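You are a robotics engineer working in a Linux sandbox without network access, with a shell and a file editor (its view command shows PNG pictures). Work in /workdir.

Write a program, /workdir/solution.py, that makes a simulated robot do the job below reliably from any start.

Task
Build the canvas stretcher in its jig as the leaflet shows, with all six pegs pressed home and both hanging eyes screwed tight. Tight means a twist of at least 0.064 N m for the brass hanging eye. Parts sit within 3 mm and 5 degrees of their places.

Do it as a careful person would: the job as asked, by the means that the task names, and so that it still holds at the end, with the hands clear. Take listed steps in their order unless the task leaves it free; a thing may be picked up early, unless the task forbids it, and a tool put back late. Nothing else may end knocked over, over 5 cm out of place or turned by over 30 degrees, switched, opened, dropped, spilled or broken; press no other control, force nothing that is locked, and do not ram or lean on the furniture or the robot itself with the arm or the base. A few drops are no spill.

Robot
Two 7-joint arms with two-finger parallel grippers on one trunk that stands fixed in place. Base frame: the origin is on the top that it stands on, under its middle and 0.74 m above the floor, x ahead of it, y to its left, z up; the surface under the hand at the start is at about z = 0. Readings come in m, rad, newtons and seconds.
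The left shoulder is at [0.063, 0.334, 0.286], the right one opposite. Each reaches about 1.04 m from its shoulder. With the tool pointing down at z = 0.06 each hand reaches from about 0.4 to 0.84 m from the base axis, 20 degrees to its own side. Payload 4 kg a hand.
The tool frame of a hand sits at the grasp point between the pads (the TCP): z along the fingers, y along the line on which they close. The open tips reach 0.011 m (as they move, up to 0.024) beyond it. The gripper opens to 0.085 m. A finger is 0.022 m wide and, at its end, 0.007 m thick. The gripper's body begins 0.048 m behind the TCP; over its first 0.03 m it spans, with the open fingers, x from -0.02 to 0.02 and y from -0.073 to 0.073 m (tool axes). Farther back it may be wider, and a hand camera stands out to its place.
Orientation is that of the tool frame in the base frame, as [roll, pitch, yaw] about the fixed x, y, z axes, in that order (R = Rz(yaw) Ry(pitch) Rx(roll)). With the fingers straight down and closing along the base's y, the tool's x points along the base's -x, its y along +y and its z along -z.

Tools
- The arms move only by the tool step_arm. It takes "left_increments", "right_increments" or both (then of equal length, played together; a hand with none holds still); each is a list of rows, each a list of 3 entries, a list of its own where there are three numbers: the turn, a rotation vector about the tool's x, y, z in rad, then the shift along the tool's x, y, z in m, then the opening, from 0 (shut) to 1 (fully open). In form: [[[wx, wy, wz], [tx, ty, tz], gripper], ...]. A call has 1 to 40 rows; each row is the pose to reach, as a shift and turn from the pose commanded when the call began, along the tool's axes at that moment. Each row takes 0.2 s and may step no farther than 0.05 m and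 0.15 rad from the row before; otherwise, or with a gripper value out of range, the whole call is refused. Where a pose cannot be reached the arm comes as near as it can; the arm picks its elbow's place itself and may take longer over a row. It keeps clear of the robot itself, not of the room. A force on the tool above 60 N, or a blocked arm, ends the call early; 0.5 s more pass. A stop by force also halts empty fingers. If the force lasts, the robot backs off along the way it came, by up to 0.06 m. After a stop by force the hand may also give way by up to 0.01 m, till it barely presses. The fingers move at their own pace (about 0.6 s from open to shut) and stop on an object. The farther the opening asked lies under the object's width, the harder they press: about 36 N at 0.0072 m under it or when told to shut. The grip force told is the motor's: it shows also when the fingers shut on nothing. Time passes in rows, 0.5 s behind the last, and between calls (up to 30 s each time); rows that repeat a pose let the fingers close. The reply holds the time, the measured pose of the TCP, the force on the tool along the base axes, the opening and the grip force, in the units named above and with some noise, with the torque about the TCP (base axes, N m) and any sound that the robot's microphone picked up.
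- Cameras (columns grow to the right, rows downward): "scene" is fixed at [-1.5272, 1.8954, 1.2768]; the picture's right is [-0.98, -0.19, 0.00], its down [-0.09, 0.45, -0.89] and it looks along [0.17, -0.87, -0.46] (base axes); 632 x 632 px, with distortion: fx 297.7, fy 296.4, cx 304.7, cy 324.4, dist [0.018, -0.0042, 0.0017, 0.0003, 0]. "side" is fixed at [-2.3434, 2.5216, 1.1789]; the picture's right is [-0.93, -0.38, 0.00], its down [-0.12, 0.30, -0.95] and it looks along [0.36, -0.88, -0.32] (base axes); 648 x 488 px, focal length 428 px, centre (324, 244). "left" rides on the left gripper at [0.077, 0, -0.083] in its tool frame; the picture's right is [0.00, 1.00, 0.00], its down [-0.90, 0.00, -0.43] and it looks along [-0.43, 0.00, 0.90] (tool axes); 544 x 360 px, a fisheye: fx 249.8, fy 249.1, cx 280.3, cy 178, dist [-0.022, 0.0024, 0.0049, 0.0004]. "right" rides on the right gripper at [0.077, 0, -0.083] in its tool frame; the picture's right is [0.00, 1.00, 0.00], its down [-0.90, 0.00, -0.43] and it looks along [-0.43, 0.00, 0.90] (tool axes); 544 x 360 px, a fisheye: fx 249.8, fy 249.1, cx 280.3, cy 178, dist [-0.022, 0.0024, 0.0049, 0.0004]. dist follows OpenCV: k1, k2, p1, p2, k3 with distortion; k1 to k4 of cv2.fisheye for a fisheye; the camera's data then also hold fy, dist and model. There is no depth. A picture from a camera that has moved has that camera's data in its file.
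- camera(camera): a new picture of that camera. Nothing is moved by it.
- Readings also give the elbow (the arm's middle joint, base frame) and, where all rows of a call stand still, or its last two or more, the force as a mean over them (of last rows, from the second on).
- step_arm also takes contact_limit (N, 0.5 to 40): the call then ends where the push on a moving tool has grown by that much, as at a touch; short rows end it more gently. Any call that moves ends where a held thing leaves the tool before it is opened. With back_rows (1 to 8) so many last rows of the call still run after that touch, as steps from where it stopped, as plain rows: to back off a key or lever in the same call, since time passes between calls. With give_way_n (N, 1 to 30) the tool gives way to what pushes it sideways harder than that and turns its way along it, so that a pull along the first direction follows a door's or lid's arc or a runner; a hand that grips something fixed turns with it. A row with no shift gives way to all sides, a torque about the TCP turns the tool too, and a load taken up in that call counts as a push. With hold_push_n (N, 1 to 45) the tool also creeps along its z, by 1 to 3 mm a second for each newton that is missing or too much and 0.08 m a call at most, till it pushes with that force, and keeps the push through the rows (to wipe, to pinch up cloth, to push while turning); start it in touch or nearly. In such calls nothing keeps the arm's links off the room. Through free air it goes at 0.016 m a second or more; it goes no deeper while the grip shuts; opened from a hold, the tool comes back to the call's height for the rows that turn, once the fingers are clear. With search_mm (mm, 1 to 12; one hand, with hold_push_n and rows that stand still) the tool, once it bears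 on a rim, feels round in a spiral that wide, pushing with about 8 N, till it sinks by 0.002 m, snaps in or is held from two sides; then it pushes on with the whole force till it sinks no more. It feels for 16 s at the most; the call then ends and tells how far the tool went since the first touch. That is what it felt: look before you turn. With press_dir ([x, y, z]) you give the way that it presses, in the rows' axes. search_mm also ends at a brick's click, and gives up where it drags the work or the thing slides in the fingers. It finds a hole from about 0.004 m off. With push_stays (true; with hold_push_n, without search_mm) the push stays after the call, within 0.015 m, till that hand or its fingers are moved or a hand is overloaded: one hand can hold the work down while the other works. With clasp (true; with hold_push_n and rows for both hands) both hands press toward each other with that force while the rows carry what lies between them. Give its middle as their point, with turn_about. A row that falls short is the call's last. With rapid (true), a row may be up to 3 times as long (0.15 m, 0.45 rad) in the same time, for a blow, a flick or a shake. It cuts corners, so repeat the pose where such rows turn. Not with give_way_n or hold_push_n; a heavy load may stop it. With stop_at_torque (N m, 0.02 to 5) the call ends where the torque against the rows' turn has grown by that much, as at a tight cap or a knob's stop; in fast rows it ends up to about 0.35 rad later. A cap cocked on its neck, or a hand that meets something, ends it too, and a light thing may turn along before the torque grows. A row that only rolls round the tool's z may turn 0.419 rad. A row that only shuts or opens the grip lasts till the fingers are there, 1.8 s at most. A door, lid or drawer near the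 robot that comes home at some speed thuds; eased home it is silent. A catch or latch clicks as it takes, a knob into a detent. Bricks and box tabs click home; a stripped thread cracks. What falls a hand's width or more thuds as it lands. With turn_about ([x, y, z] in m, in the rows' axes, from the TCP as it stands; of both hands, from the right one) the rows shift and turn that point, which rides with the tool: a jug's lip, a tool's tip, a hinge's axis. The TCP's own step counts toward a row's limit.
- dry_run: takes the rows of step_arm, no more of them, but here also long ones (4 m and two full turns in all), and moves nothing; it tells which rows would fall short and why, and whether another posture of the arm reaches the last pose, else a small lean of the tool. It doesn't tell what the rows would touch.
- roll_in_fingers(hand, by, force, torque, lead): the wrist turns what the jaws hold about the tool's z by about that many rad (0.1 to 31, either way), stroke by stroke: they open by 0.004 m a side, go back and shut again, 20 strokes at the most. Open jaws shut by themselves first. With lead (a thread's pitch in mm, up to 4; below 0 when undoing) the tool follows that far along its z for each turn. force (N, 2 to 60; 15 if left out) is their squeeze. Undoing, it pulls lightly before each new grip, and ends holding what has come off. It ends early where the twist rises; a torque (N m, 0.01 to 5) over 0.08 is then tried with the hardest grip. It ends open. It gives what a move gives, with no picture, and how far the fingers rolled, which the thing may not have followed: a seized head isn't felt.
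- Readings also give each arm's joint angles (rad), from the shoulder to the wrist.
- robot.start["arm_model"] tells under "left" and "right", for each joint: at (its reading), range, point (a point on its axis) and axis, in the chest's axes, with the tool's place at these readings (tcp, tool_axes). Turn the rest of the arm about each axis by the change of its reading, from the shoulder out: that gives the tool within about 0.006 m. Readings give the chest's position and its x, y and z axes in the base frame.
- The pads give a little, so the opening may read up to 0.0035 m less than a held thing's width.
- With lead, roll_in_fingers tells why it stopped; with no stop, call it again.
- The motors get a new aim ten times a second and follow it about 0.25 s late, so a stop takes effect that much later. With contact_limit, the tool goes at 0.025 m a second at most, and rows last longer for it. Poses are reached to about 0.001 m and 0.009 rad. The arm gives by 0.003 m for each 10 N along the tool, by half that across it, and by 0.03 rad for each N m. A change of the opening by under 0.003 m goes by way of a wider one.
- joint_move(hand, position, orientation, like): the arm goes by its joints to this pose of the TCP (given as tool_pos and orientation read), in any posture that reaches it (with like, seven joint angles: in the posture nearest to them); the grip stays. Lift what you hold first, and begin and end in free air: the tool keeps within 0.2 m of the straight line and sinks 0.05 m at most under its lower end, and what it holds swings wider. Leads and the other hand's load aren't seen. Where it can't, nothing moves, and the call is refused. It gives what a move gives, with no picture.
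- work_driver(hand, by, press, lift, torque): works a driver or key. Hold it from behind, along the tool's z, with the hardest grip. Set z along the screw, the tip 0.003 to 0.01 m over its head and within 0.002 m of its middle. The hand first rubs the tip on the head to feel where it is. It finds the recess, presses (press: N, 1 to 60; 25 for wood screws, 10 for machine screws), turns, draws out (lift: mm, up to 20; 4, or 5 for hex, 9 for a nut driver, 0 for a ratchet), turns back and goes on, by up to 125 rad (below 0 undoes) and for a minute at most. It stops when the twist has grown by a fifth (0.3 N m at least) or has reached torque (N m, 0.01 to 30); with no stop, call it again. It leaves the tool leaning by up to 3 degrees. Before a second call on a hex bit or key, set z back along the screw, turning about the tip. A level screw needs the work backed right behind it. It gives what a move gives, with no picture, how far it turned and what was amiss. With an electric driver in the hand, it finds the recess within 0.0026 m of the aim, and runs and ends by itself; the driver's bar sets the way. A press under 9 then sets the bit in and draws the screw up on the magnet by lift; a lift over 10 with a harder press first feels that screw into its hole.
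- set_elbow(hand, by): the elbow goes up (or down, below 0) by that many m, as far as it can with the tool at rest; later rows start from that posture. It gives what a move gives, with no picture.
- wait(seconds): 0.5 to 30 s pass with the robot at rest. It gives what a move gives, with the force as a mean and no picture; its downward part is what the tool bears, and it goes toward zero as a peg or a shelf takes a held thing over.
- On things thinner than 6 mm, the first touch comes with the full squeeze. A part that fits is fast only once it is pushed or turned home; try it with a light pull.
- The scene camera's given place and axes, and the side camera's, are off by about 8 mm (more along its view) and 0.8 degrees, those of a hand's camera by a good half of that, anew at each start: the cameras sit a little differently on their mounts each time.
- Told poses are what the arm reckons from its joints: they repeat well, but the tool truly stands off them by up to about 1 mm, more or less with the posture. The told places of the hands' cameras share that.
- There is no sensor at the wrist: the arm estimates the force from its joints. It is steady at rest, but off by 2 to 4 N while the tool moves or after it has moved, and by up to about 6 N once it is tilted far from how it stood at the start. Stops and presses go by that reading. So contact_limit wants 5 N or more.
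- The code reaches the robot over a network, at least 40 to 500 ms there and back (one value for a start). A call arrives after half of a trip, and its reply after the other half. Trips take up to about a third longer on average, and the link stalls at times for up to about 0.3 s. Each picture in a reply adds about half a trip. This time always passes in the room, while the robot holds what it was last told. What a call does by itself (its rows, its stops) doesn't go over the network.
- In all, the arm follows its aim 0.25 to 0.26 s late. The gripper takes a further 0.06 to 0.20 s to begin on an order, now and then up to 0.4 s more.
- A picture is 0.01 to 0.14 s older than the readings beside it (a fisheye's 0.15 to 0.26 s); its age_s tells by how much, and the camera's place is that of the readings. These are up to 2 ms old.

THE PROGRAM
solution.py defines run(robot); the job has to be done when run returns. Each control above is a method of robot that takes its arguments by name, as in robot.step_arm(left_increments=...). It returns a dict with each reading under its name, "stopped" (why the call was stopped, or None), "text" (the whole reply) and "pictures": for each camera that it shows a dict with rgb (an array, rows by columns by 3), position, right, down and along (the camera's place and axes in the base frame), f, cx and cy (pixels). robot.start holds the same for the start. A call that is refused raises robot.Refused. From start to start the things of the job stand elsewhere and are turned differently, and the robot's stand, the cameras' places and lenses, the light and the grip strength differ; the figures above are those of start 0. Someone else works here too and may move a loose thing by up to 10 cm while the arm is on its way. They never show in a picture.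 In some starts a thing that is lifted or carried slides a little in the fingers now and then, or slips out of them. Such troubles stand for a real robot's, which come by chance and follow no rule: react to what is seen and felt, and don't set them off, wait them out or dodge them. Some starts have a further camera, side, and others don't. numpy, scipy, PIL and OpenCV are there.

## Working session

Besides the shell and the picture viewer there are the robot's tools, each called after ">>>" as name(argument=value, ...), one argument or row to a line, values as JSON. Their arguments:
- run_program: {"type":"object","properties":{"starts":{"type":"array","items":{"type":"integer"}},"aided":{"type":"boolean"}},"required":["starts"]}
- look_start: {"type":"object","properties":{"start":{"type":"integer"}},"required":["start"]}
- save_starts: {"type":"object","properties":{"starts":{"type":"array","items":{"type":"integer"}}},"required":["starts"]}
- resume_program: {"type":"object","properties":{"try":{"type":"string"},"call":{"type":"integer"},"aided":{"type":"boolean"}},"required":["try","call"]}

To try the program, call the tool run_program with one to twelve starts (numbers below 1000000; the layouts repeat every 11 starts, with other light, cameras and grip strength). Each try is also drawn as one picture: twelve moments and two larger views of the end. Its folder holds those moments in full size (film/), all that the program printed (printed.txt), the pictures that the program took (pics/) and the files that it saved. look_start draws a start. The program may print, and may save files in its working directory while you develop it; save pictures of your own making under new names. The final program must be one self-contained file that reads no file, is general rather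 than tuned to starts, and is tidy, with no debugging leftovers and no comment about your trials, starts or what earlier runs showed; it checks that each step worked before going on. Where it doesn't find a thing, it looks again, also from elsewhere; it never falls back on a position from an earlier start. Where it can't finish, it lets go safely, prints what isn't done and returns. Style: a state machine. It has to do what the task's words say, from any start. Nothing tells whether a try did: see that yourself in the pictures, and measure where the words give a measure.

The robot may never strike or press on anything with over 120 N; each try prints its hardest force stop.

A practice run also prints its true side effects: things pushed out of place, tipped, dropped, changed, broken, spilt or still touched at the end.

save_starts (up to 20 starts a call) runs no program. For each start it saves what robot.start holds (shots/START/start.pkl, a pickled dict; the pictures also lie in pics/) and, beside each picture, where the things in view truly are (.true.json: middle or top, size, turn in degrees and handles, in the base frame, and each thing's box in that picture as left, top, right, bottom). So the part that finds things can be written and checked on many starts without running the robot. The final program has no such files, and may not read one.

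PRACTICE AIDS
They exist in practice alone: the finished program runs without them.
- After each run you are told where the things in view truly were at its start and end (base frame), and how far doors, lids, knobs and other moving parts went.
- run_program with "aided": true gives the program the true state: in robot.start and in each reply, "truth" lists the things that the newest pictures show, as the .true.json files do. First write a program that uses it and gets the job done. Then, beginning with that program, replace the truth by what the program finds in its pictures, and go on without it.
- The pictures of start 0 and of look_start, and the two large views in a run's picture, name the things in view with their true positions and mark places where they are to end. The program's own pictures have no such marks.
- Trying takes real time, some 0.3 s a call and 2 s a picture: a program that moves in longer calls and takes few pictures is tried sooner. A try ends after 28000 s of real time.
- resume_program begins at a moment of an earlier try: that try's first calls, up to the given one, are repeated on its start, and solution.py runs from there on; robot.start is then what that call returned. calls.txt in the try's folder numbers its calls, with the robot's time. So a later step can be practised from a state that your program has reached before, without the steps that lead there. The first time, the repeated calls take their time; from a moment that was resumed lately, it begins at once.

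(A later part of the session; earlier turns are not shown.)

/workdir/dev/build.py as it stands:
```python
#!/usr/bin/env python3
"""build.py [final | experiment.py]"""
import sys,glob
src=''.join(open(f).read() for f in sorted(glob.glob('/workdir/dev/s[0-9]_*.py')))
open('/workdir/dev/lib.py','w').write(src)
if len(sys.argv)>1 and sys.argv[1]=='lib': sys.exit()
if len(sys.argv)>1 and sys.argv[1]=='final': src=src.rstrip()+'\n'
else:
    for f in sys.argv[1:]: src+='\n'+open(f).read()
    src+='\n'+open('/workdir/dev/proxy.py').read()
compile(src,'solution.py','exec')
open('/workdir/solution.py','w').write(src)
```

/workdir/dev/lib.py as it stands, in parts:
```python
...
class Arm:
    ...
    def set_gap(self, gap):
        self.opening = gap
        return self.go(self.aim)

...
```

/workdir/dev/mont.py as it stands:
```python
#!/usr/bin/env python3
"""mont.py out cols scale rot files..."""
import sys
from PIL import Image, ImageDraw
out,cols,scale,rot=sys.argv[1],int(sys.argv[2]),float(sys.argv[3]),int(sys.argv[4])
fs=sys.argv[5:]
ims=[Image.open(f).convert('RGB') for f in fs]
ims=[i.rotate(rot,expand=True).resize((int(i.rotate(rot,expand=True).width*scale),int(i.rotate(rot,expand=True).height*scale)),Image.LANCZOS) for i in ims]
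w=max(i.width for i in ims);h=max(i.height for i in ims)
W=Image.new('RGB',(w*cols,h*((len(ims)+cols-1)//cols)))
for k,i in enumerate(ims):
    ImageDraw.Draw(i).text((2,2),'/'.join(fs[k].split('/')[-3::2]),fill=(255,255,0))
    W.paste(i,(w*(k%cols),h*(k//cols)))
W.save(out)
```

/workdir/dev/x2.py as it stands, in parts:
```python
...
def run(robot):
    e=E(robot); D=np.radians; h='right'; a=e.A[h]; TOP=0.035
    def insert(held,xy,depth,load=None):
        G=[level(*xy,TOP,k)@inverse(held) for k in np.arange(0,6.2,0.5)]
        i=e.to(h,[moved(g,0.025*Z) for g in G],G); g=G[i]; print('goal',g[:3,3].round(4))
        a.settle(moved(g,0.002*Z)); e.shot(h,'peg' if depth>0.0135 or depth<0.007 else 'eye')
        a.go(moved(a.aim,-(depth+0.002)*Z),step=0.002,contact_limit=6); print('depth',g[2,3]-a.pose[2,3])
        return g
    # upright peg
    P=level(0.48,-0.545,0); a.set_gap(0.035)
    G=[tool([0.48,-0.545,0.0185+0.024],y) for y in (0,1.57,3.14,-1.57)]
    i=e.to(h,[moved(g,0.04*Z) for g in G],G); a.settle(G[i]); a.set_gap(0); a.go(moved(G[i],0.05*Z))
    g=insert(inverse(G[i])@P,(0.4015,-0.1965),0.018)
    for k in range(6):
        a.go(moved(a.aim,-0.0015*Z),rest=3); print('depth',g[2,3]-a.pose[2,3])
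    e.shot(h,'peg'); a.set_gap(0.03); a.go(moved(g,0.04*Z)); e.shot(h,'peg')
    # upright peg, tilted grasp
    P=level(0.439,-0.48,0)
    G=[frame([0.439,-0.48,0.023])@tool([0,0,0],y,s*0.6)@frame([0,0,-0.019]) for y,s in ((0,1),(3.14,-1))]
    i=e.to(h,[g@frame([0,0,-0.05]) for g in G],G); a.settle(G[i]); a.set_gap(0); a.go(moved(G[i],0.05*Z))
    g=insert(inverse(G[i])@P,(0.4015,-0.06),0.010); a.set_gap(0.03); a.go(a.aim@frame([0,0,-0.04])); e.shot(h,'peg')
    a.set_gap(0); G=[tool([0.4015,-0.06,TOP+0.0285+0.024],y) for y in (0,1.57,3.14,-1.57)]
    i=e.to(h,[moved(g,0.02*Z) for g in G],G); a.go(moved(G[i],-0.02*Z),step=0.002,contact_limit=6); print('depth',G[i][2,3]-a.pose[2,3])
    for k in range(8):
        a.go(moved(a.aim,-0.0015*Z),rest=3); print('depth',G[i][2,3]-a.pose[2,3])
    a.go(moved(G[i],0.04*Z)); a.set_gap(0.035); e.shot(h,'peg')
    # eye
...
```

View /tmp/m.png

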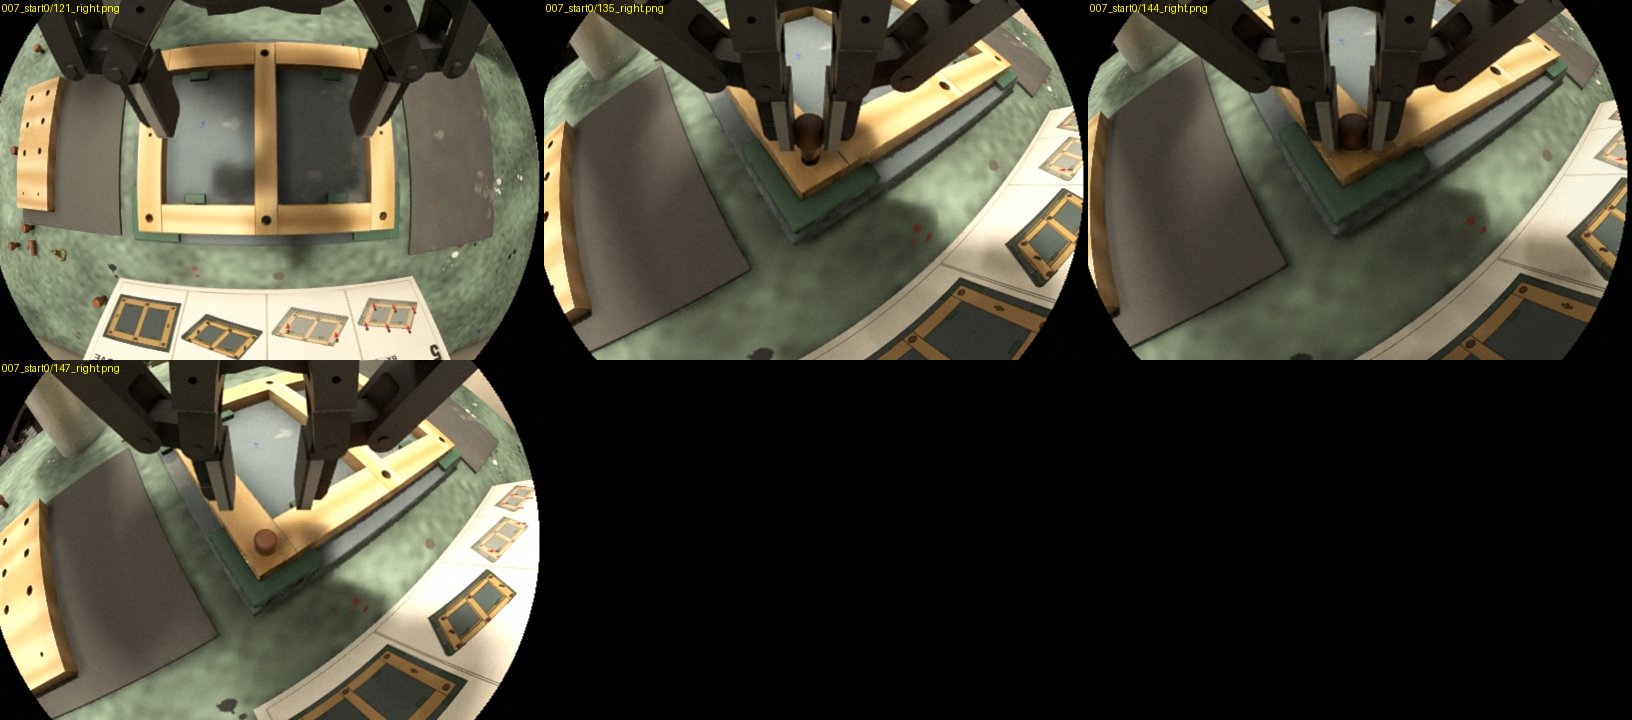

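```bash
cd /workdir && python3 - <<'EOF'
s=open('dev/x2.py').read()
a=s.index("    # upright peg\n"); b=s.index("    # upright peg, tilted")
s=s[:a]+"    a.set_gap(0.035)\n"+s[b:]
s=s.replace("((0,1),(3.14,-1))","((1.57,1),(-1.57,-1),(1.57,-1),(-1.57,1))")
open('dev/x2.py','w').write(s)
EOF
python3 dev/build.py dev/xbase.py dev/x2.py
```

```text
(no output)
```

>>> resume_program(
  try="006_start0",
  call=95,
  aided=true,
)

```text
start 0: the program ran to its end; ended at 272 s after 55 calls; force stops 0; side effects: none; picture: runs/008_start0/film.png
truly, at the start (base frame, m): long stretcher bar middle [0.3, 0.3, 0.015], turned 1.0 degrees; long stretcher bar middle [0.496, 0.398, 0.009], turned 171.0 degrees; narrow cross brace middle [0.303, 0.172, 0.015], turned 1.0 degrees; short stretcher bar middle [0.303, -0.288, 0.015], turned 0.0 degrees; short stretcher bar middle [0.303, -0.35, 0.015], turned 0.0 degrees; wooden peg middle [0.09, -0.511, 0.014], turned 125.0 degrees; wooden peg middle [0.3, -0.52, 0.014], turned -136.0 degrees; wooden peg middle [0.539, -0.311, 0.014], turned 165.0 degrees; wooden peg middle [0.439, -0.48, 0.014], turned -91.0 degrees; wooden peg middle [0.478, -0.482, 0.008], turned 97.0 degrees; wooden peg middle [0.48, -0.545, 0.014], turned -2.0 degrees; brass hanging eye middle [0.477, -0.406, 0.004], turned 168.0 degrees; brass hanging eye middle [0.157, -0.25, 0.004], turned -17.0 degrees; stretcher jig middle [0.303, -0.06, 0.013], turned -90.0 degrees; stretcher leaflet middle [0.593, -0.06, 0.133], turned -90.0 degrees; peg board middle [0.303, -0.385, 0.013], turned -90.0 degrees
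truly, at the end (base frame, m): long stretcher bar middle [0.204, -0.06, 0.026], turned -90.0 degrees; long stretcher bar middle [0.401, -0.06, 0.026], turned 90.0 degrees; narrow cross brace middle [0.303, -0.06, 0.026], turned 0.0 degrees; short stretcher bar middle [0.303, 0.077, 0.026], turned 180.0 degrees; short stretcher bar middle [0.303, -0.196, 0.026], turned 0.0 degrees; wooden peg middle [0.401, -0.06, 0.033], turned -63.0 degrees; brass hanging eye middle [0.303, -0.196, 0.046], turned -133.0 degrees; brass hanging eye middle [0.157, -0.25, 0.004], turned -17.0 degrees; stretcher jig middle [0.303, -0.06, 0.013], turned -90.0 degrees; peg board middle [0.303, -0.385, 0.013], turned -90.0 degrees; stretcher leaflet middle [0.593, -0.06, 0.133], turned -90.0 degrees; bar board middle [0.302, 0.236, 0.003], turned -89.0 degrees
```

```bash
cd /workdir; R=$(ls -d runs/008*); grep -B1 -E ">>|REF|depth|real|Err|gripped" $R/out.txt | grep -v -E "stopped in row|^--" | cut -c1-150; grep "truth.*eye" $R/out.txt; tail -1 $R/calls.txt; python3 dev/mont.py /tmp/m.png 3 1 180 $(ls $R/pics/*.png | tail -6)
```

```text
  #15 step_arm r {'contact_limit': 6} t 203.0 [0.3965, -0.0502, 0.0642] F [-1.6, -1.0, 2.6] M [0.07, -0.24, 0.23] gap 0.016 35.2
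depth 0.009481376683283846
  #21 step_arm r {'contact_limit': 6} t 216.0 [0.4018, -0.0597, 0.0767] F [-0.6, 0.5, 0.1] M [-0.23, -0.12, 0.2] gap 0.0 29.0
depth 0.01079999999999999
  #22 step_arm r  t 217.8 [0.4021, -0.0594, 0.0766] F [-0.2, 0.5, 1.9] M [-0.12, -0.13, 0.2] gap 0.0 26.6
depth 0.010899999999999993
  #23 step_arm r  t 219.6 [0.4017, -0.0595, 0.0765] F [0.3, 0.6, 4.3] M [-0.08, -0.06, 0.16] gap 0.0 25.8
depth 0.010999999999999996
  #24 step_arm r  t 221.4 [0.402, -0.0594, 0.0764] F [-1.0, -0.1, 7.2] M [-0.18, 0.01, 0.16] gap 0.0 26.2
depth 0.011099999999999999
  #25 step_arm r  t 223.2 [0.4022, -0.0594, 0.0757] F [-1.5, 0.8, 8.5] M [-0.11, -0.15, 0.13] gap 0.0 25.9
depth 0.011799999999999991
  #26 step_arm r  t 225.1 [0.4021, -0.0594, 0.075] F [-2.0, -0.2, 11.2] M [-0.26, -0.17, 0.09] gap 0.0 27.0
depth 0.012499999999999997
  #27 step_arm r  t 226.9 [0.402, -0.0594, 0.0722] F [-1.7, 0.7, 8.4] M [-0.13, -0.2, 0.17] gap 0.0 25.7
     >> heard: snap
depth 0.015299999999999994
  #28 step_arm r  t 228.7 [0.4019, -0.0594, 0.071] F [-1.6, -0.5, 8.5] M [-0.11, -0.23, 0.19] gap 0.0 25.8
depth 0.0165
  #29 step_arm r  t 230.5 [0.402, -0.0594, 0.0706] F [-2.3, -1.1, 12.1] M [-0.2, -0.16, 0.11] gap 0.0 25.7
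depth 0.0169
  #41 step_arm r  t 249.1 [0.4809, -0.3873, 0.0244] F [1.6, -0.4, -0.1] M [-0.06, 0.01, 0.14] gap 0.022 35.5
gripped
  #51 step_arm r {'contact_limit': 6} t 267.5 [0.3194, -0.212, 0.0616] F [-1.4, 0.8, -1.8] M [-0.16, 0.18, 0.38] gap 0.022 36.2
depth 0.007967957155509756
   truth brass hanging eye [0.157, -0.25, 0.004] -17.0 97
real time 78 cpu 1
   truth brass hanging eye [0.477, -0.406, 0.004] 168.0 97
   truth brass hanging eye [0.157, -0.25, 0.004] -17.0 97
   truth brass hanging eye [0.476, -0.406, 0.054] 168.0 97
   truth brass hanging eye [0.303, -0.196, 0.056] -133.0 1
   truth brass hanging eye [0.157, -0.25, 0.004] -17.0 97
   truth brass hanging eye [0.303, -0.196, 0.046] -133.0 1
   truth brass hanging eye [0.157, -0.25, 0.004] -17.0 97
   truth brass hanging eye [0.303, -0.196, 0.046] -133.0 0
   truth brass hanging eye [0.157, -0.25, 0.004] -17.0 97
150 271.4 s camera
```

View /tmp/m.png

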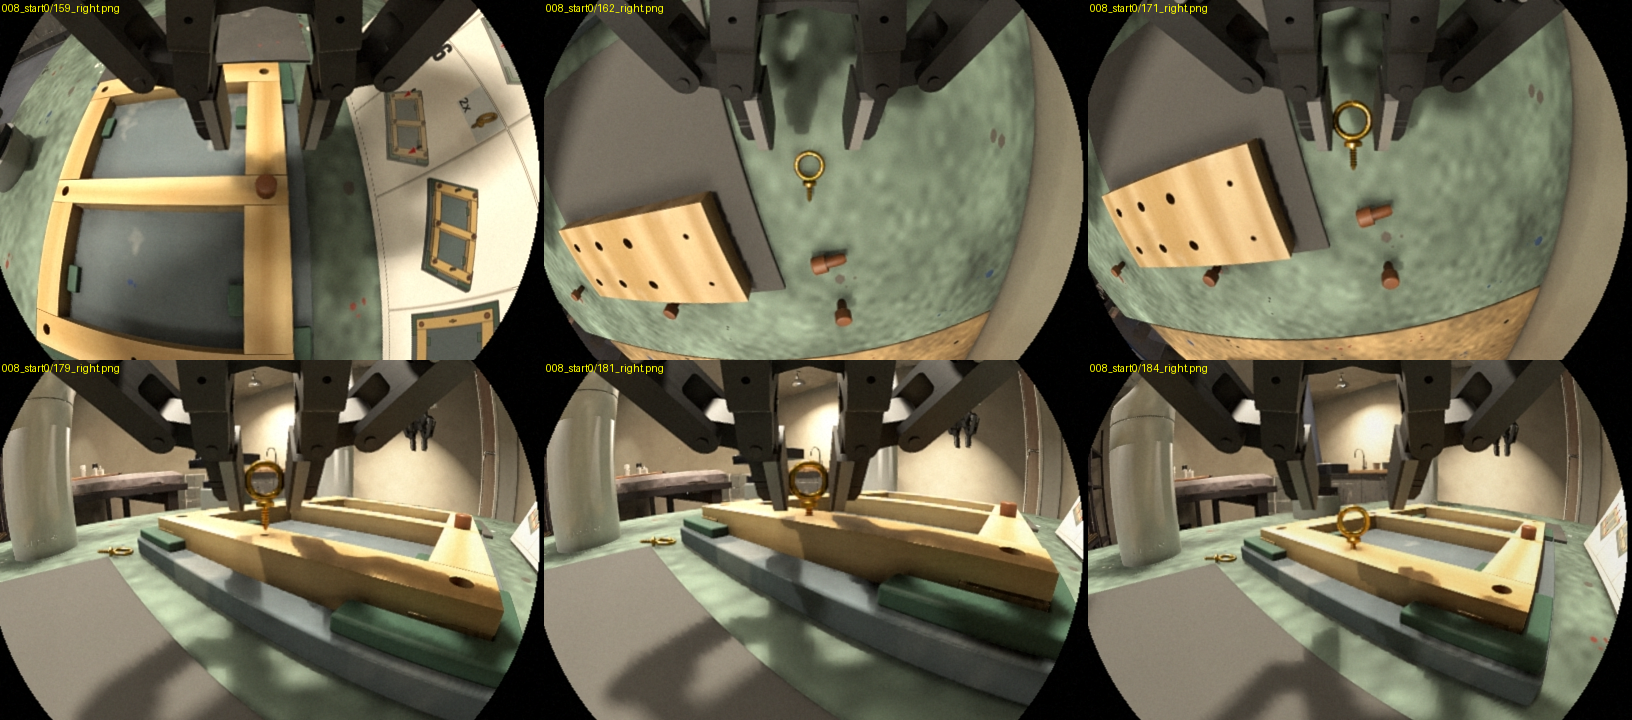

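```bash
cd /workdir; ls -la . dev runs; cat dev/build.py dev/proxy.py
```

```text
.:
total 60
drwxr-xr-x  7 agent agent  4096 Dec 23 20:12 .
drwxr-xr-x 22 root  root   4096 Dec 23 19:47 ..
drwxr-xr-x  2 agent agent  4096 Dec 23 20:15 dev
drwxr-xr-x  2 agent agent  4096 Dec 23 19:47 pics
drwxr-xr-x 11 agent agent  4096 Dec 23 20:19 runs
drwxr-xr-x 15 agent agent  4096 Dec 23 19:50 shots
-rw-r--r--  1 agent agent 27088 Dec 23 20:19 solution.py
drwxr-xr-x  3 agent agent  4096 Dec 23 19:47 start0

dev:
total 92
drwxr-xr-x 2 agent agent  4096 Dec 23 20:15 .
drwxr-xr-x 7 agent agent  4096 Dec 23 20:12 ..
-rw-r--r-- 1 agent agent  2765 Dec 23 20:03 base.py
-rw-r--r-- 1 agent agent   512 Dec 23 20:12 build.py
-rw-r--r-- 1 agent agent  3191 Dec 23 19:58 cal0.py
-rw-r--r-- 1 agent agent 21598 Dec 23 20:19 lib.py
-rw-r--r-- 1 agent agent   689 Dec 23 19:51 mont.py
-rw-r--r-- 1 agent agent  1998 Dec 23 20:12 proxy.py
-rw-r--r-- 1 agent agent  3073 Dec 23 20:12 s1_geometry.py
-rw-r--r-- 1 agent agent 18525 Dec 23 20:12 s2_arm.py
-rw-r--r-- 1 agent agent  3689 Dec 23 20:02 vis0.py
-rw-r--r-- 1 agent agent  1449 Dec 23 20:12 x1.py
-rw-r--r-- 1 agent agent  2281 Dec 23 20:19 x2.py
-rw-r--r-- 1 agent agent  1208 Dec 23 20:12 xbase.py

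runs:
total 44
drwxr-xr-x 11 agent agent 4096 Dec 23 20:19 .
drwxr-xr-x  7 agent agent 4096 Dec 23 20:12 ..
drwxr-xr-x  4 agent agent 4096 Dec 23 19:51 002_start0
drwxr-xr-x  4 agent agent 4096 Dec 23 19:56 003_start0
drwxr-xr-x  4 agent agent 4096 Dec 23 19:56 003_start10
drwxr-xr-x  4 agent agent 4096 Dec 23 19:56 003_start6
drwxr-xr-x  4 agent agent 4096 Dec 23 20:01 004_start0
drwxr-xr-x  4 agent agent 4096 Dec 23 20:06 005_start0
drwxr-xr-x  4 agent agent 4096 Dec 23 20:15 006_start0
drwxr-xr-x  4 agent agent 4096 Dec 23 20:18 007_start0
drwxr-xr-x  4 agent agent 4096 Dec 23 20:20 008_start0
#!/usr/bin/env python3
"""build.py [final | experiment.py]"""
import sys,glob
src=''.join(open(f).read() for f in sorted(glob.glob('/workdir/dev/s[0-9]_*.py')))
open('/workdir/dev/lib.py','w').write(src)
if len(sys.argv)>1 and sys.argv[1]=='lib': sys.exit()
if len(sys.argv)>1 and sys.argv[1]=='final': src=src.rstrip()+'\n'
else:
    for f in sys.argv[1:]: src+='\n'+open(f).read()
    src+='\n'+open('/workdir/dev/proxy.py').read()
compile(src,'solution.py','exec')
open('/workdir/solution.py','w').write(src)
# ---- development harness (not part of the final program)
import pickle as _pickle, time as _time, traceback as _tb, builtins as _b
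_out=open('out.txt','w'); _t0=_time.time()
def print(*a,**k): _b.print(*a,file=_out,flush=True)
class _Proxy:
    def __init__(s,r):
        s._r=r; s.start=r.start; s.Refused=r.Refused; s._log=[('start',{},dict(r.start))]; s._n=0; s._st=dict(r.start)
    def __getattr__(s,name):
        def f(**k):
            s._n+=1
            try: r=getattr(s._r,name)(**k)
            except s.Refused as e:
                print('  #%d'%s._n,name,'REFUSED',e); raise
            rr=dict(r)
            if 'left_tool_pos' in r: s._st={a:b for a,b in r.items() if a not in('pictures','text','truth')}
            else: rr['state']=s._st
            s._log.append((name,k,rr))
            h=k.get('hand') or k.get('camera') or ('left' if 'left_increments' in k else 'right' if 'right_increments' in k else getattr(s,'_h','right'))
            s._h=h
            opts={a:b for a,b in k.items() if a not in('hand','left_increments','right_increments','like','position','orientation')}
            if 'left_tool_pos' in r:
                print('  #%d'%s._n,name,h[0],opts or '','t',r['time_s'],r[h+'_tool_pos'],'F',r[h+'_ft_force'],'M',r[h+'_moment'],'gap',r[h+'_finger_gap'],r[h+'_grip_force'])
            else: print('  #%d'%s._n,name,h[0],'pic %d'%(sum(n=='camera' for n,_,_ in s._log)-1) if name=='camera' else '')
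            known=('time_s','left_','right_','chest','left joints allow','right joints allow','taken','every row')
            for l in r['text'].split('\n'):
                if not l.startswith(known): print('     >>',l[:230])
            return r
        return f
_run=run
def run(robot):
    p=_Proxy(robot)
    try: _run(p)
    except Exception:
        print(_tb.format_exc()); _b.print(_tb.format_exc()[-600:])
    finally:
        _pickle.dump(p._log,open('log.pkl','wb')); print('real time',round(_time.time()-_t0),'cpu',round(_time.process_time()))
```

```bash
cd /workdir; cat dev/s1_geometry.py dev/s2_arm.py
```

```text
"""Builds the canvas stretcher in its jig: long bars, short bars, brace, six pegs, two hanging eyes.

The job is a state machine (class Job, at the end). It rests on three layers: a model of the arms
that plans clear paths, hand cameras that calibrate themselves, and finders that fit the shapes of
the parts to the pictures. Lengths are in metres, angles in radians, poses are 4 x 4 matrices.
"""
import itertools
from dataclasses import dataclass, field

import cv2
import numpy as np
from scipy.optimize import least_squares
from scipy.spatial.transform import Rotation

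# ------------------------------------------------------------------------------------- geometry

X, Y, Z = np.eye(3)
DEG = np.pi / 180


def unit(v):
    v = np.asarray(v, float)
    return v / (np.linalg.norm(v, axis=-1, keepdims=True) + 1e-12)


def frame(origin=(0, 0, 0), axes=np.eye(3)):
    pose = np.eye(4)
    pose[:3, :3], pose[:3, 3] = axes, origin
    return pose


def turn(rotvec):
    return frame(axes=Rotation.from_rotvec(rotvec).as_matrix())


def level(x, y, z, yaw=0.0):
    return frame((x, y, z)) @ turn(yaw * Z)


def along(origin, z_axis, y_hint):
    """The frame at origin with this z axis, and its y axis as near to the hint as it can be."""
    z = unit(z_axis)
    x = unit(np.cross(y_hint, z))
    return frame(origin, np.array([x, np.cross(z, x), z]).T)


def inverse(pose):
    return frame(-pose[:3, :3].T @ pose[:3, 3], pose[:3, :3].T)


def apply(pose, points):
    return np.asarray(points, float) @ pose[:3, :3].T + pose[:3, 3]


def moved(pose, offset):
    """The pose shifted along the base axes."""
    return frame(offset) @ pose


def rotvec_of(axes):
    return Rotation.from_matrix(axes).as_rotvec()


def between(a, b, t):
    """The pose at the share t of the straight way from a to b."""
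    step = inverse(a) @ b
    return a @ frame(t * step[:3, 3]) @ turn(t * rotvec_of(step[:3, :3]))


def distance(a, b):
    return float(np.linalg.norm(a[:3, 3] - b[:3, 3]))


def angle(u, v):
    return float(np.arccos(np.clip(unit(u) @ unit(v), -1, 1)))


def heading(direction):
    return float(np.arctan2(direction[1], direction[0]))


def compass(yaw):
    return np.array([np.cos(yaw), np.sin(yaw), 0.0])


def grid(*values):
    return np.array(list(itertools.product(*values)), float)


@dataclass(eq=False)
class Box:
    pose: np.ndarray
    half: tuple

    def distance(self, points):
        """Signed distance of the points from the box."""
        out = np.abs((points - self.pose[:3, 3]) @ self.pose[:3, :3]) - self.half
        return np.linalg.norm(np.maximum(out, 0), axis=-1) + np.minimum(out.max(-1), 0)

    def corners(self):
        return apply(self.pose, grid(*[(-h, h) for h in self.half]))


def slab(pose, xs, ys, zs):
    """The box that spans these ranges in the axes of the pose."""
    spans = np.array([xs, ys, zs], float)
    return Box(pose @ frame(spans.mean(1)), np.abs(spans[:, 1] - spans[:, 0]) / 2)


class Trouble(Exception):
    """A step did not work; the state machine looks again and decides what comes next."""


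# ------------------------------------------------------------------------------------- the arms

FULL_GAP = 0.085
FINGER_HALF_WIDTH = 0.011
JOINT_MARGIN = np.array([0.05, 0.05, 0.05, 0.03, 0.05, 0.04, 0.06])
LEAST_ELBOW_BEND = 0.3
COLUMN_RADIUS = 0.048
POLE = [slab(np.eye(4), (-0.2, 0.025), (-0.025, 0.025), (0, 0.9)),
        slab(np.eye(4), (-0.09, 0.078), (-0.055, 0.055), (0, 0.115))]


def tip_reach(gap):
    """How far the finger tips stand beyond the TCP: they swing forward as they close."""
    link = 0.057
    return 0.024 - link + np.sqrt(link ** 2 - (gap / 2 - 0.005) ** 2)


def finger_points(gap):
    """Points on the outside of both finger ends, in the tool frame."""
    rows = [(x, side * (gap / 2 + back * thickness), tip_reach(gap) - depth)
            for depth, thickness in ((0, 0.007), (0.004, 0.007), (0.009, 0.008), (0.015, 0.012),
                                     (0.024, 0.013), (0.034, 0.014))
            for x in np.linspace(-FINGER_HALF_WIDTH, FINGER_HALF_WIDTH, 4)
            for back in (0, 1) for side in (-1, 1)]
    return np.array(rows)


def hand_balls(gap, fine=False):
    """The hand from its finger tips to the wrist, as rows of x, y, z, radius in the tool frame."""
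    tip = tip_reach(gap)
    one_side = [(0, gap / 2 + 0.008, tip - 0.044, 0.014), (0, gap / 2 + 0.018, tip - 0.056, 0.017),
                (0, 0.044 + 0.17 * gap, -0.062, 0.019), (0, 0.05 + 0.08 * gap, -0.078, 0.019),
                (0, 0.014, -0.076, 0.03), (0.06, 0.024, -0.155, 0.026)]
    if not fine:
        one_side += [(x, gap / 2 + 0.004, tip - depth, 0.006)
                     for x in (-0.006, 0.006) for depth in (0.005, 0.022)]
    balls = [(x, side * y, z, r) for x, y, z, r in one_side for side in (-1, 1)]
    balls += [(0, 0, z, 0.04) for z in np.arange(-0.12, -0.29, -0.032)]
    balls += [(-0.038, 0, -0.102, 0.027), (0.082, 0, -0.101, 0.022), (0.052, 0, -0.118, 0.012)]
    if fine:
        balls += [(*point, 0) for point in finger_points(gap)]
    return np.array(balls)


def place_balls(poses, balls):
    return balls[:, :3] @ poses[:, :3, :3].transpose(0, 2, 1) + poses[:, None, :3, 3]


def box_clearance(centres, radii, boxes):
    """For each set of balls, the least gap to any of the boxes."""
    least = np.full(len(centres), 1.0)
    for box in boxes:
        least = np.minimum(least, (box.distance(centres) - radii).min(1))
    return least


def ball_clearance(centres, radii, others, other_radii):
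    """For each set of balls, the least gap to its (or the one) set of other balls."""
    squares = ((centres ** 2).sum(-1)[..., None] + (others ** 2).sum(-1)[..., None, :]
               - 2 * centres @ np.swapaxes(others, -1, -2))
    return (np.sqrt(np.maximum(squares, 0)) - radii[:, None] - other_radii).min((1, 2))


class Chain:
    """Kinematics of one arm; every method takes a batch of postures."""

    LINK_RADII = np.array([0.058] * 8 + [0.048] * 6)

    def __init__(self, model, chest):
        self.rest = np.array(model["at"])
        self.low, self.high = np.array(model["range"]).T + [JOINT_MARGIN, -JOINT_MARGIN]
        self.low[3] = LEAST_ELBOW_BEND
        self.points = np.array(model["point"]) + chest
        self.axes = unit(model["axis"])
        self.tool = frame(model["tcp"] + chest, Rotation.from_matrix(np.array(model["tool_axes"]).T).as_matrix())
        foot = self.points[0] * [1, 1, 0]
        self.column = foot + np.outer(np.linspace(0, self.points[1, 2], 13), Z)

    def forward(self, postures):
        """Tool poses, and a point on and the direction of each joint's axis."""
        change = np.atleast_2d(postures) - self.rest
        poses = np.tile(np.eye(4), (len(change), 1, 1))
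        points, axes = np.zeros((2, len(change), 7, 3))
        for j, (point, axis) in enumerate(zip(self.points, self.axes)):
            points[:, j] = poses[:, :3, :3] @ point + poses[:, :3, 3]
            axes[:, j] = poses[:, :3, :3] @ axis
            twist = np.zeros((4, 4))
            twist[:3, :3] = np.cross(np.eye(3), axis)
            twist[:3, 3] = np.cross(point, axis)
            a = change[:, j, None, None]
            poses = poses @ (np.eye(4) + np.sin(a) * twist + (1 - np.cos(a)) * (twist @ twist))
        return poses @ self.tool, points, axes

    def solve(self, goals, seeds, rounds=25):
        """Postures near the seeds that reach the goals, and which of them do."""
        postures = np.clip(seeds, self.low, self.high)
        for _ in range(rounds):
            poses, points, axes = self.forward(postures)
            error = np.c_[goals[:, :3, 3] - poses[:, :3, 3],
                          0.3 * rotvec_of(goals[:, :3, :3] @ poses[:, :3, :3].transpose(0, 2, 1))]
            reached = np.linalg.norm(error, axis=1) < 0.001
            if reached.all():
                break
            slopes = np.concatenate([np.cross(axes, poses[:, None, :3, 3] - points), 0.3 * axes], 2)
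            for _ in range(2):
                square = slopes.transpose(0, 2, 1) @ slopes + 1e-4 * np.eye(6)
                step = (slopes @ np.linalg.solve(square, error[..., None]))[..., 0]
                slopes[((postures >= self.high) & (step > 0)) | ((postures <= self.low) & (step < 0))] = 0
            step /= np.maximum(1, np.abs(step).max(1, keepdims=True) / 0.4)
            postures = np.clip(postures + step, self.low, self.high)
        return postures, reached

    def links(self, points):
        """Centres of the balls that stand for the upper arm and the forearm."""
        shoulder, elbow, wrist = points[:, 1, None], points[:, 3, None], points[:, 5, None]
        return np.concatenate([shoulder + np.linspace(0, 1, 8)[:, None] * (elbow - shoulder),
                               elbow + np.linspace(1 / 6, 1, 6)[:, None] * (wrist - elbow)], 1)

    def seeds(self, goals, count):
        """For each goal, rough elbow-up postures that face it, with elbow and wrist varied."""
        wrists = goals[:, :3, 3] - 0.3 * goals[:, :3, 2] - self.points[1]
        facing = np.arctan2(wrists[:, 1], wrists[:, 0]) * np.sign(self.axes[0, 2])
        spread = np.random.default_rng(0).uniform(-1, 1, (count, 7))
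        seeds = np.tile([0, 0.6, 0, 1.6, 0, 0.9, 0] + spread * [0.3, 0.3, 1.3, 0.4, 1.2, 0.7, 2.8], (len(goals), 1, 1))
        seeds[..., 0] += facing[:, None]
        return seeds


class Planner:
    """Finds postures and joint paths for one arm that keep clear of the robot and of the room."""

    TRAVEL_MARGIN = 0.012
    SELF_MARGIN = 0.008

    def __init__(self, arm, other, boxes, gap, load=None):
        """load: balls (in the tool frame) of what the hand carries."""
        self.arm, self.chain, self.boxes, self.gap = arm, arm.chain, boxes, gap
        self.tall = [box for box in boxes if box.corners()[:, 2].max() > 0.08]
        self.carrying = load is not None
        self.balls = hand_balls(gap) if load is None else np.r_[hand_balls(gap), load]
        poses, points, _ = other.chain.forward(other.resting_posture())
        other_hand = hand_balls(FULL_GAP)
        self.robot = np.r_[arm.chain.column, other.chain.column, other.chain.links(points)[0],
                           place_balls(poses, other_hand)[0]]
        self.robot_radii = np.r_[np.full(2 * len(arm.chain.column), COLUMN_RADIUS), Chain.LINK_RADII, other_hand[:, 3]]

    def body_clearance(self, poses, points):
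        """The least gap from the arm to the robot itself, and from its links to the room."""
        hand, links, radii = place_balls(poses, self.balls), self.chain.links(points), self.balls[:, 3]
        own = len(self.chain.column)
        gaps = [ball_clearance(hand, radii, self.robot, self.robot_radii),
                ball_clearance(hand, radii, links[:, :6], Chain.LINK_RADII[:6]),
                ball_clearance(links, Chain.LINK_RADII, self.robot[own:], self.robot_radii[own:]) - 0.015,
                box_clearance(np.concatenate([hand, links], 1), np.r_[radii, Chain.LINK_RADII], POLE),
                box_clearance(links, Chain.LINK_RADII, self.tall) - 0.01,
                (links[..., 2] - Chain.LINK_RADII).min(1) - 0.07]
        return np.min(gaps, 0)

    def clearance(self, postures):
        poses, points, _ = self.chain.forward(postures)
        hand, radii = place_balls(poses, self.balls), self.balls[:, 3]
        return np.min([self.body_clearance(poses, points), box_clearance(hand, radii, self.boxes),
                       (hand[..., 2] - radii).min(1)], 0)

    def hand_clearance(self, poses):
        """The least gap from the hand alone to the room and the columns, true to the finger tips."""
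        balls = hand_balls(self.gap, fine=True)
        centres, radii = place_balls(poses, balls), balls[:, 3]
        columns = slice(2 * len(self.chain.column))
        return np.min([box_clearance(centres, radii, self.boxes + POLE), (centres[..., 2] - radii).min(1) + 0.002,
                       ball_clearance(centres, radii, self.robot[columns], self.robot_radii[columns])
                       - self.SELF_MARGIN], 0)

    def postures(self, starts, ends=None, near=None, count=10):
        """For each start pose, the best posture from which the tool can go straight on to the end
        pose, and its cost (infinite where there is none)."""
        near = self.arm.posture if near is None else near
        seeds = self.chain.seeds(starts, count)
        seeds[:, 0] = near
        postures, good = self.chain.solve(np.repeat(starts, count, 0), seeds.reshape(-1, 7))
        index = np.flatnonzero(good)
        cost = np.full(len(postures), np.inf)
        if len(index):
            first = last = postures[index]
            room = self.clearance(first)
            fine = room > self.SELF_MARGIN
            if ends is not None:
                last, reached = self.chain.solve(ends[index // count], first, 12)
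                poses, points, _ = self.chain.forward(last)
                room = np.minimum(room, self.body_clearance(poses, points))
                fine &= reached & (room > self.SELF_MARGIN) & (np.abs(last - first).max(1) < 0.8)
            slack = np.min([np.minimum(q - self.chain.low, self.chain.high - q) for q in (first, last)], 0)
            costs = (0.3 * np.abs(first - near).max(1) + 0.05 * np.abs(first - near).sum(1)
                     + np.exp(-slack / 0.08).sum(1) + np.exp(-room / 0.012)
                     + 0.5 * np.maximum(np.abs(first[:, [2, 4]]) - 1.6, 0).sum(1)
                     + 2 * np.maximum(0.25 - last[:, 5], 0))
            cost[index] = np.where(fine, costs, np.inf)
        best = cost.reshape(-1, count).argmin(1) + count * np.arange(len(starts))
        return postures[best], cost[best]

    def route(self, goal):
        """Postures to pass through on the way to the goal posture, or None."""
        start = self.arm.posture
        ends = np.array([start, goal])
        end_room = np.minimum(self.clearance(ends), self.TRAVEL_MARGIN) - 0.002
        end_heights = self.chain.forward(ends)[0][:, 2, 3]

        def clear(a, b, ceiling=1.0):
            way = np.linspace(a, b, int(np.abs(b - a).max() / 0.025) + 2)
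            away = np.abs(way[:, None] - ends).max(2)
            needed = np.minimum(self.TRAVEL_MARGIN, (end_room + 0.03 * away).min(1))
            tool = self.chain.forward(way)[0][:, :3, 3]
            sag = min(tool[0, 2], tool[-1, 2]) - tool[:, 2].min()
            bow = np.linalg.norm(tool - np.linspace(tool[0], tool[-1], len(tool)), axis=1).max()
            return (sag < 0.04 and bow < 0.15 and tool[:, 2].max() < ceiling
                    and (self.clearance(way) > needed).all())

        for rise in (0.03, 0.07, 0.15) if self.carrying else (1.0,):
            ceiling = end_heights.max() + rise
            if clear(start, goal, ceiling):
                return [goal]
            for path in self.bowed_paths(start, goal, min(rise, 0.12) - 0.015):
                if all(clear(a, b, ceiling) for a, b in zip(path, path[1:])):
                    return self.shortened(path, lambda a, b: clear(a, b, ceiling))
        path = self.random_path(start, goal, clear)
        return path and self.shortened(path, clear)

    def bowed_paths(self, start, goal, rise):
        """Paths on which the tool keeps its attitude and bows up and aside from the straight line."""
        a, b = self.chain.forward([start, goal])[0]
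        shares = np.linspace(0, 1, int(max(np.abs(goal - start).max() / 0.35, distance(a, b) / 0.08)) + 3)[1:-1]
        seeds = start + np.outer(shares, goal - start)
        swung = self.chain.forward(seeds)[0]
        aside = np.cross(Z, unit((b - a)[:3, 3] * [1, 1, 0]))
        for offset, up in itertools.product((0, 0.06, -0.06, 0.13, -0.13, 0.2, -0.2), (rise / 2, rise)):
            goals = [along((1 - t) * a[:3, 3] + t * b[:3, 3] + np.sin(np.pi * t) * offset * aside + up * Z,
                           (1 - t) * a[:3, 2] + t * b[:3, 2], pose[:3, 1]) for t, pose in zip(shares, swung)]
            postures, reached = self.chain.solve(np.array(goals), seeds, 15)
            path = [start, *postures[reached], goal]
            if np.abs(np.diff(path, axis=0)).max() < 1.2:
                yield path

    def random_path(self, start, goal, clear):
        """Two trees of postures grow from both ends until they meet."""
        rng = np.random.default_rng(1)
        trees = [[[start]], [[goal]]]
        for attempt in range(400):
            middle = start + rng.random() * (goal - start)
            target = np.clip(middle + rng.normal(0, 0.3 + attempt / 400, 7), self.chain.low, self.chain.high)
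            tips = []
            for tree in trees[::1 if attempt % 2 else -1]:
                branch = min(tree, key=lambda path: np.linalg.norm(path[-1] - target))
                while (step := np.abs(target - branch[-1]).max()) > 1e-9:
                    following = branch[-1] + (target - branch[-1]) * min(1, 0.5 / step)
                    if not clear(branch[-1], following):
                        break
                    branch = branch + [following]
                    tree.append(branch)
                target = branch[-1]
                tips.append(branch)
            if np.allclose(tips[0][-1], tips[1][-1]):
                from_start, from_goal = tips[::1 if attempt % 2 else -1]
                return from_start + from_goal[-2::-1]
        return None

    @staticmethod
    def shortened(path, clear):
        """The path without its start and without the postures that it can do without."""
        kept, i = [], 0
        while i < len(path) - 1:
            i = next(j for j in range(len(path) - 1, i, -1) if j == i + 1 or clear(path[i], path[j]))
            kept.append(path[i])
        return kept


class Arm:
    """One arm with its gripper and camera: sends the calls and keeps track of what was commanded."""

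    def __init__(self, robot, name, readings):
        self.robot, self.name, self.readings = robot, name, readings
        self.chain = Chain(robot.start["arm_model"][name], np.array(robot.start["chest position"]))
        self.aim = self.pose
        self.opening = self.gap
        self.camera_fix = np.zeros(6)
        self.park = None

    @property
    def pose(self):
        axes = Rotation.from_euler("xyz", self.readings[self.name + "_orientation"]).as_matrix()
        return frame(self.readings[self.name + "_tool_pos"], axes)

    @property
    def posture(self):
        return np.array(self.readings[self.name + "_joint angles"])

    @property
    def gap(self):
        return self.readings[self.name + "_finger_gap"]

    @property
    def force(self):
        return np.array(self.readings[self.name + "_ft_force"])

    def resting_posture(self):
        return self.posture if self.park is None else self.park

    def call(self, control, **arguments):
        try:
            reply = getattr(self.robot, control)(**arguments)
        except self.robot.Refused as refusal:
            raise Trouble(f"{control} was refused: {refusal}") from None
        self.readings.update(reply)
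        return reply

    def rows(self, goals, step, rest):
        rows, last = [], self.aim
        for goal in goals:
            swing = np.linalg.norm(rotvec_of((inverse(last) @ goal)[:3, :3]))
            count = int(max(distance(last, goal) / step, swing / 0.12)) + 1
            for share in np.arange(1, count + 1) / count:
                row = inverse(self.aim) @ between(last, goal, share)
                rows.append([rotvec_of(row[:3, :3]).tolist(), row[:3, 3].tolist(),
                             float(np.clip(self.opening / FULL_GAP, 0, 1))])
            last = goal
        return {self.name + "_increments": rows + rows[-1:] * rest}

    def can_go(self, *goals):
        return "fall short" not in self.call("dry_run", **self.rows(goals, 0.02, 0))["text"]

    def go(self, *goals, step=0.02, rest=0, **options):
        """Straight through the goals. Returns the reply, whose 'stopped' tells of a touch."""
        reply = self.call("step_arm", **self.rows(goals, step, rest), **options)
        followed = not (reply["stopped"] or "hold_push_n" in options or "out of reach" in reply["text"])
        self.aim = goals[-1] if followed else self.pose
        return reply

    def settle(self, goal, within=0.0004, swing=0.004, tries=3):
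        """Goes to the goal and takes up what the joints leave over."""
        self.go(goal, rest=1)
        for _ in range(tries):
            error = inverse(self.pose) @ goal
            if np.linalg.norm(error[:3, 3]) < within and np.linalg.norm(rotvec_of(error[:3, :3])) < swing:
                break
            self.go(between(self.aim, self.aim @ error, 0.7), rest=1)

    def set_gap(self, gap):
        self.opening = gap
        return self.go(self.aim)

    def swing(self, posture, pose=None):
        """By the joints to the posture, or to the pose in the posture nearest to it."""
        pose = self.chain.forward(posture)[0][0] if pose is None else pose
        reply = self.call("joint_move", hand=self.name, position=pose[:3, 3].tolist(), like=posture.tolist(),
                          orientation=Rotation.from_matrix(pose[:3, :3]).as_euler("xyz").tolist())
        self.aim = self.pose if reply["stopped"] else pose
        if reply["stopped"]:
            raise Trouble(reply["stopped"])

    def travel(self, planner, posture, pose=None):
        path = planner.route(posture)
        if not path:
            raise Trouble(f"no clear path for the {self.name} arm")
        for waypoint in path[:-1]:
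            self.swing(waypoint)
        self.swing(path[-1], pose)
```

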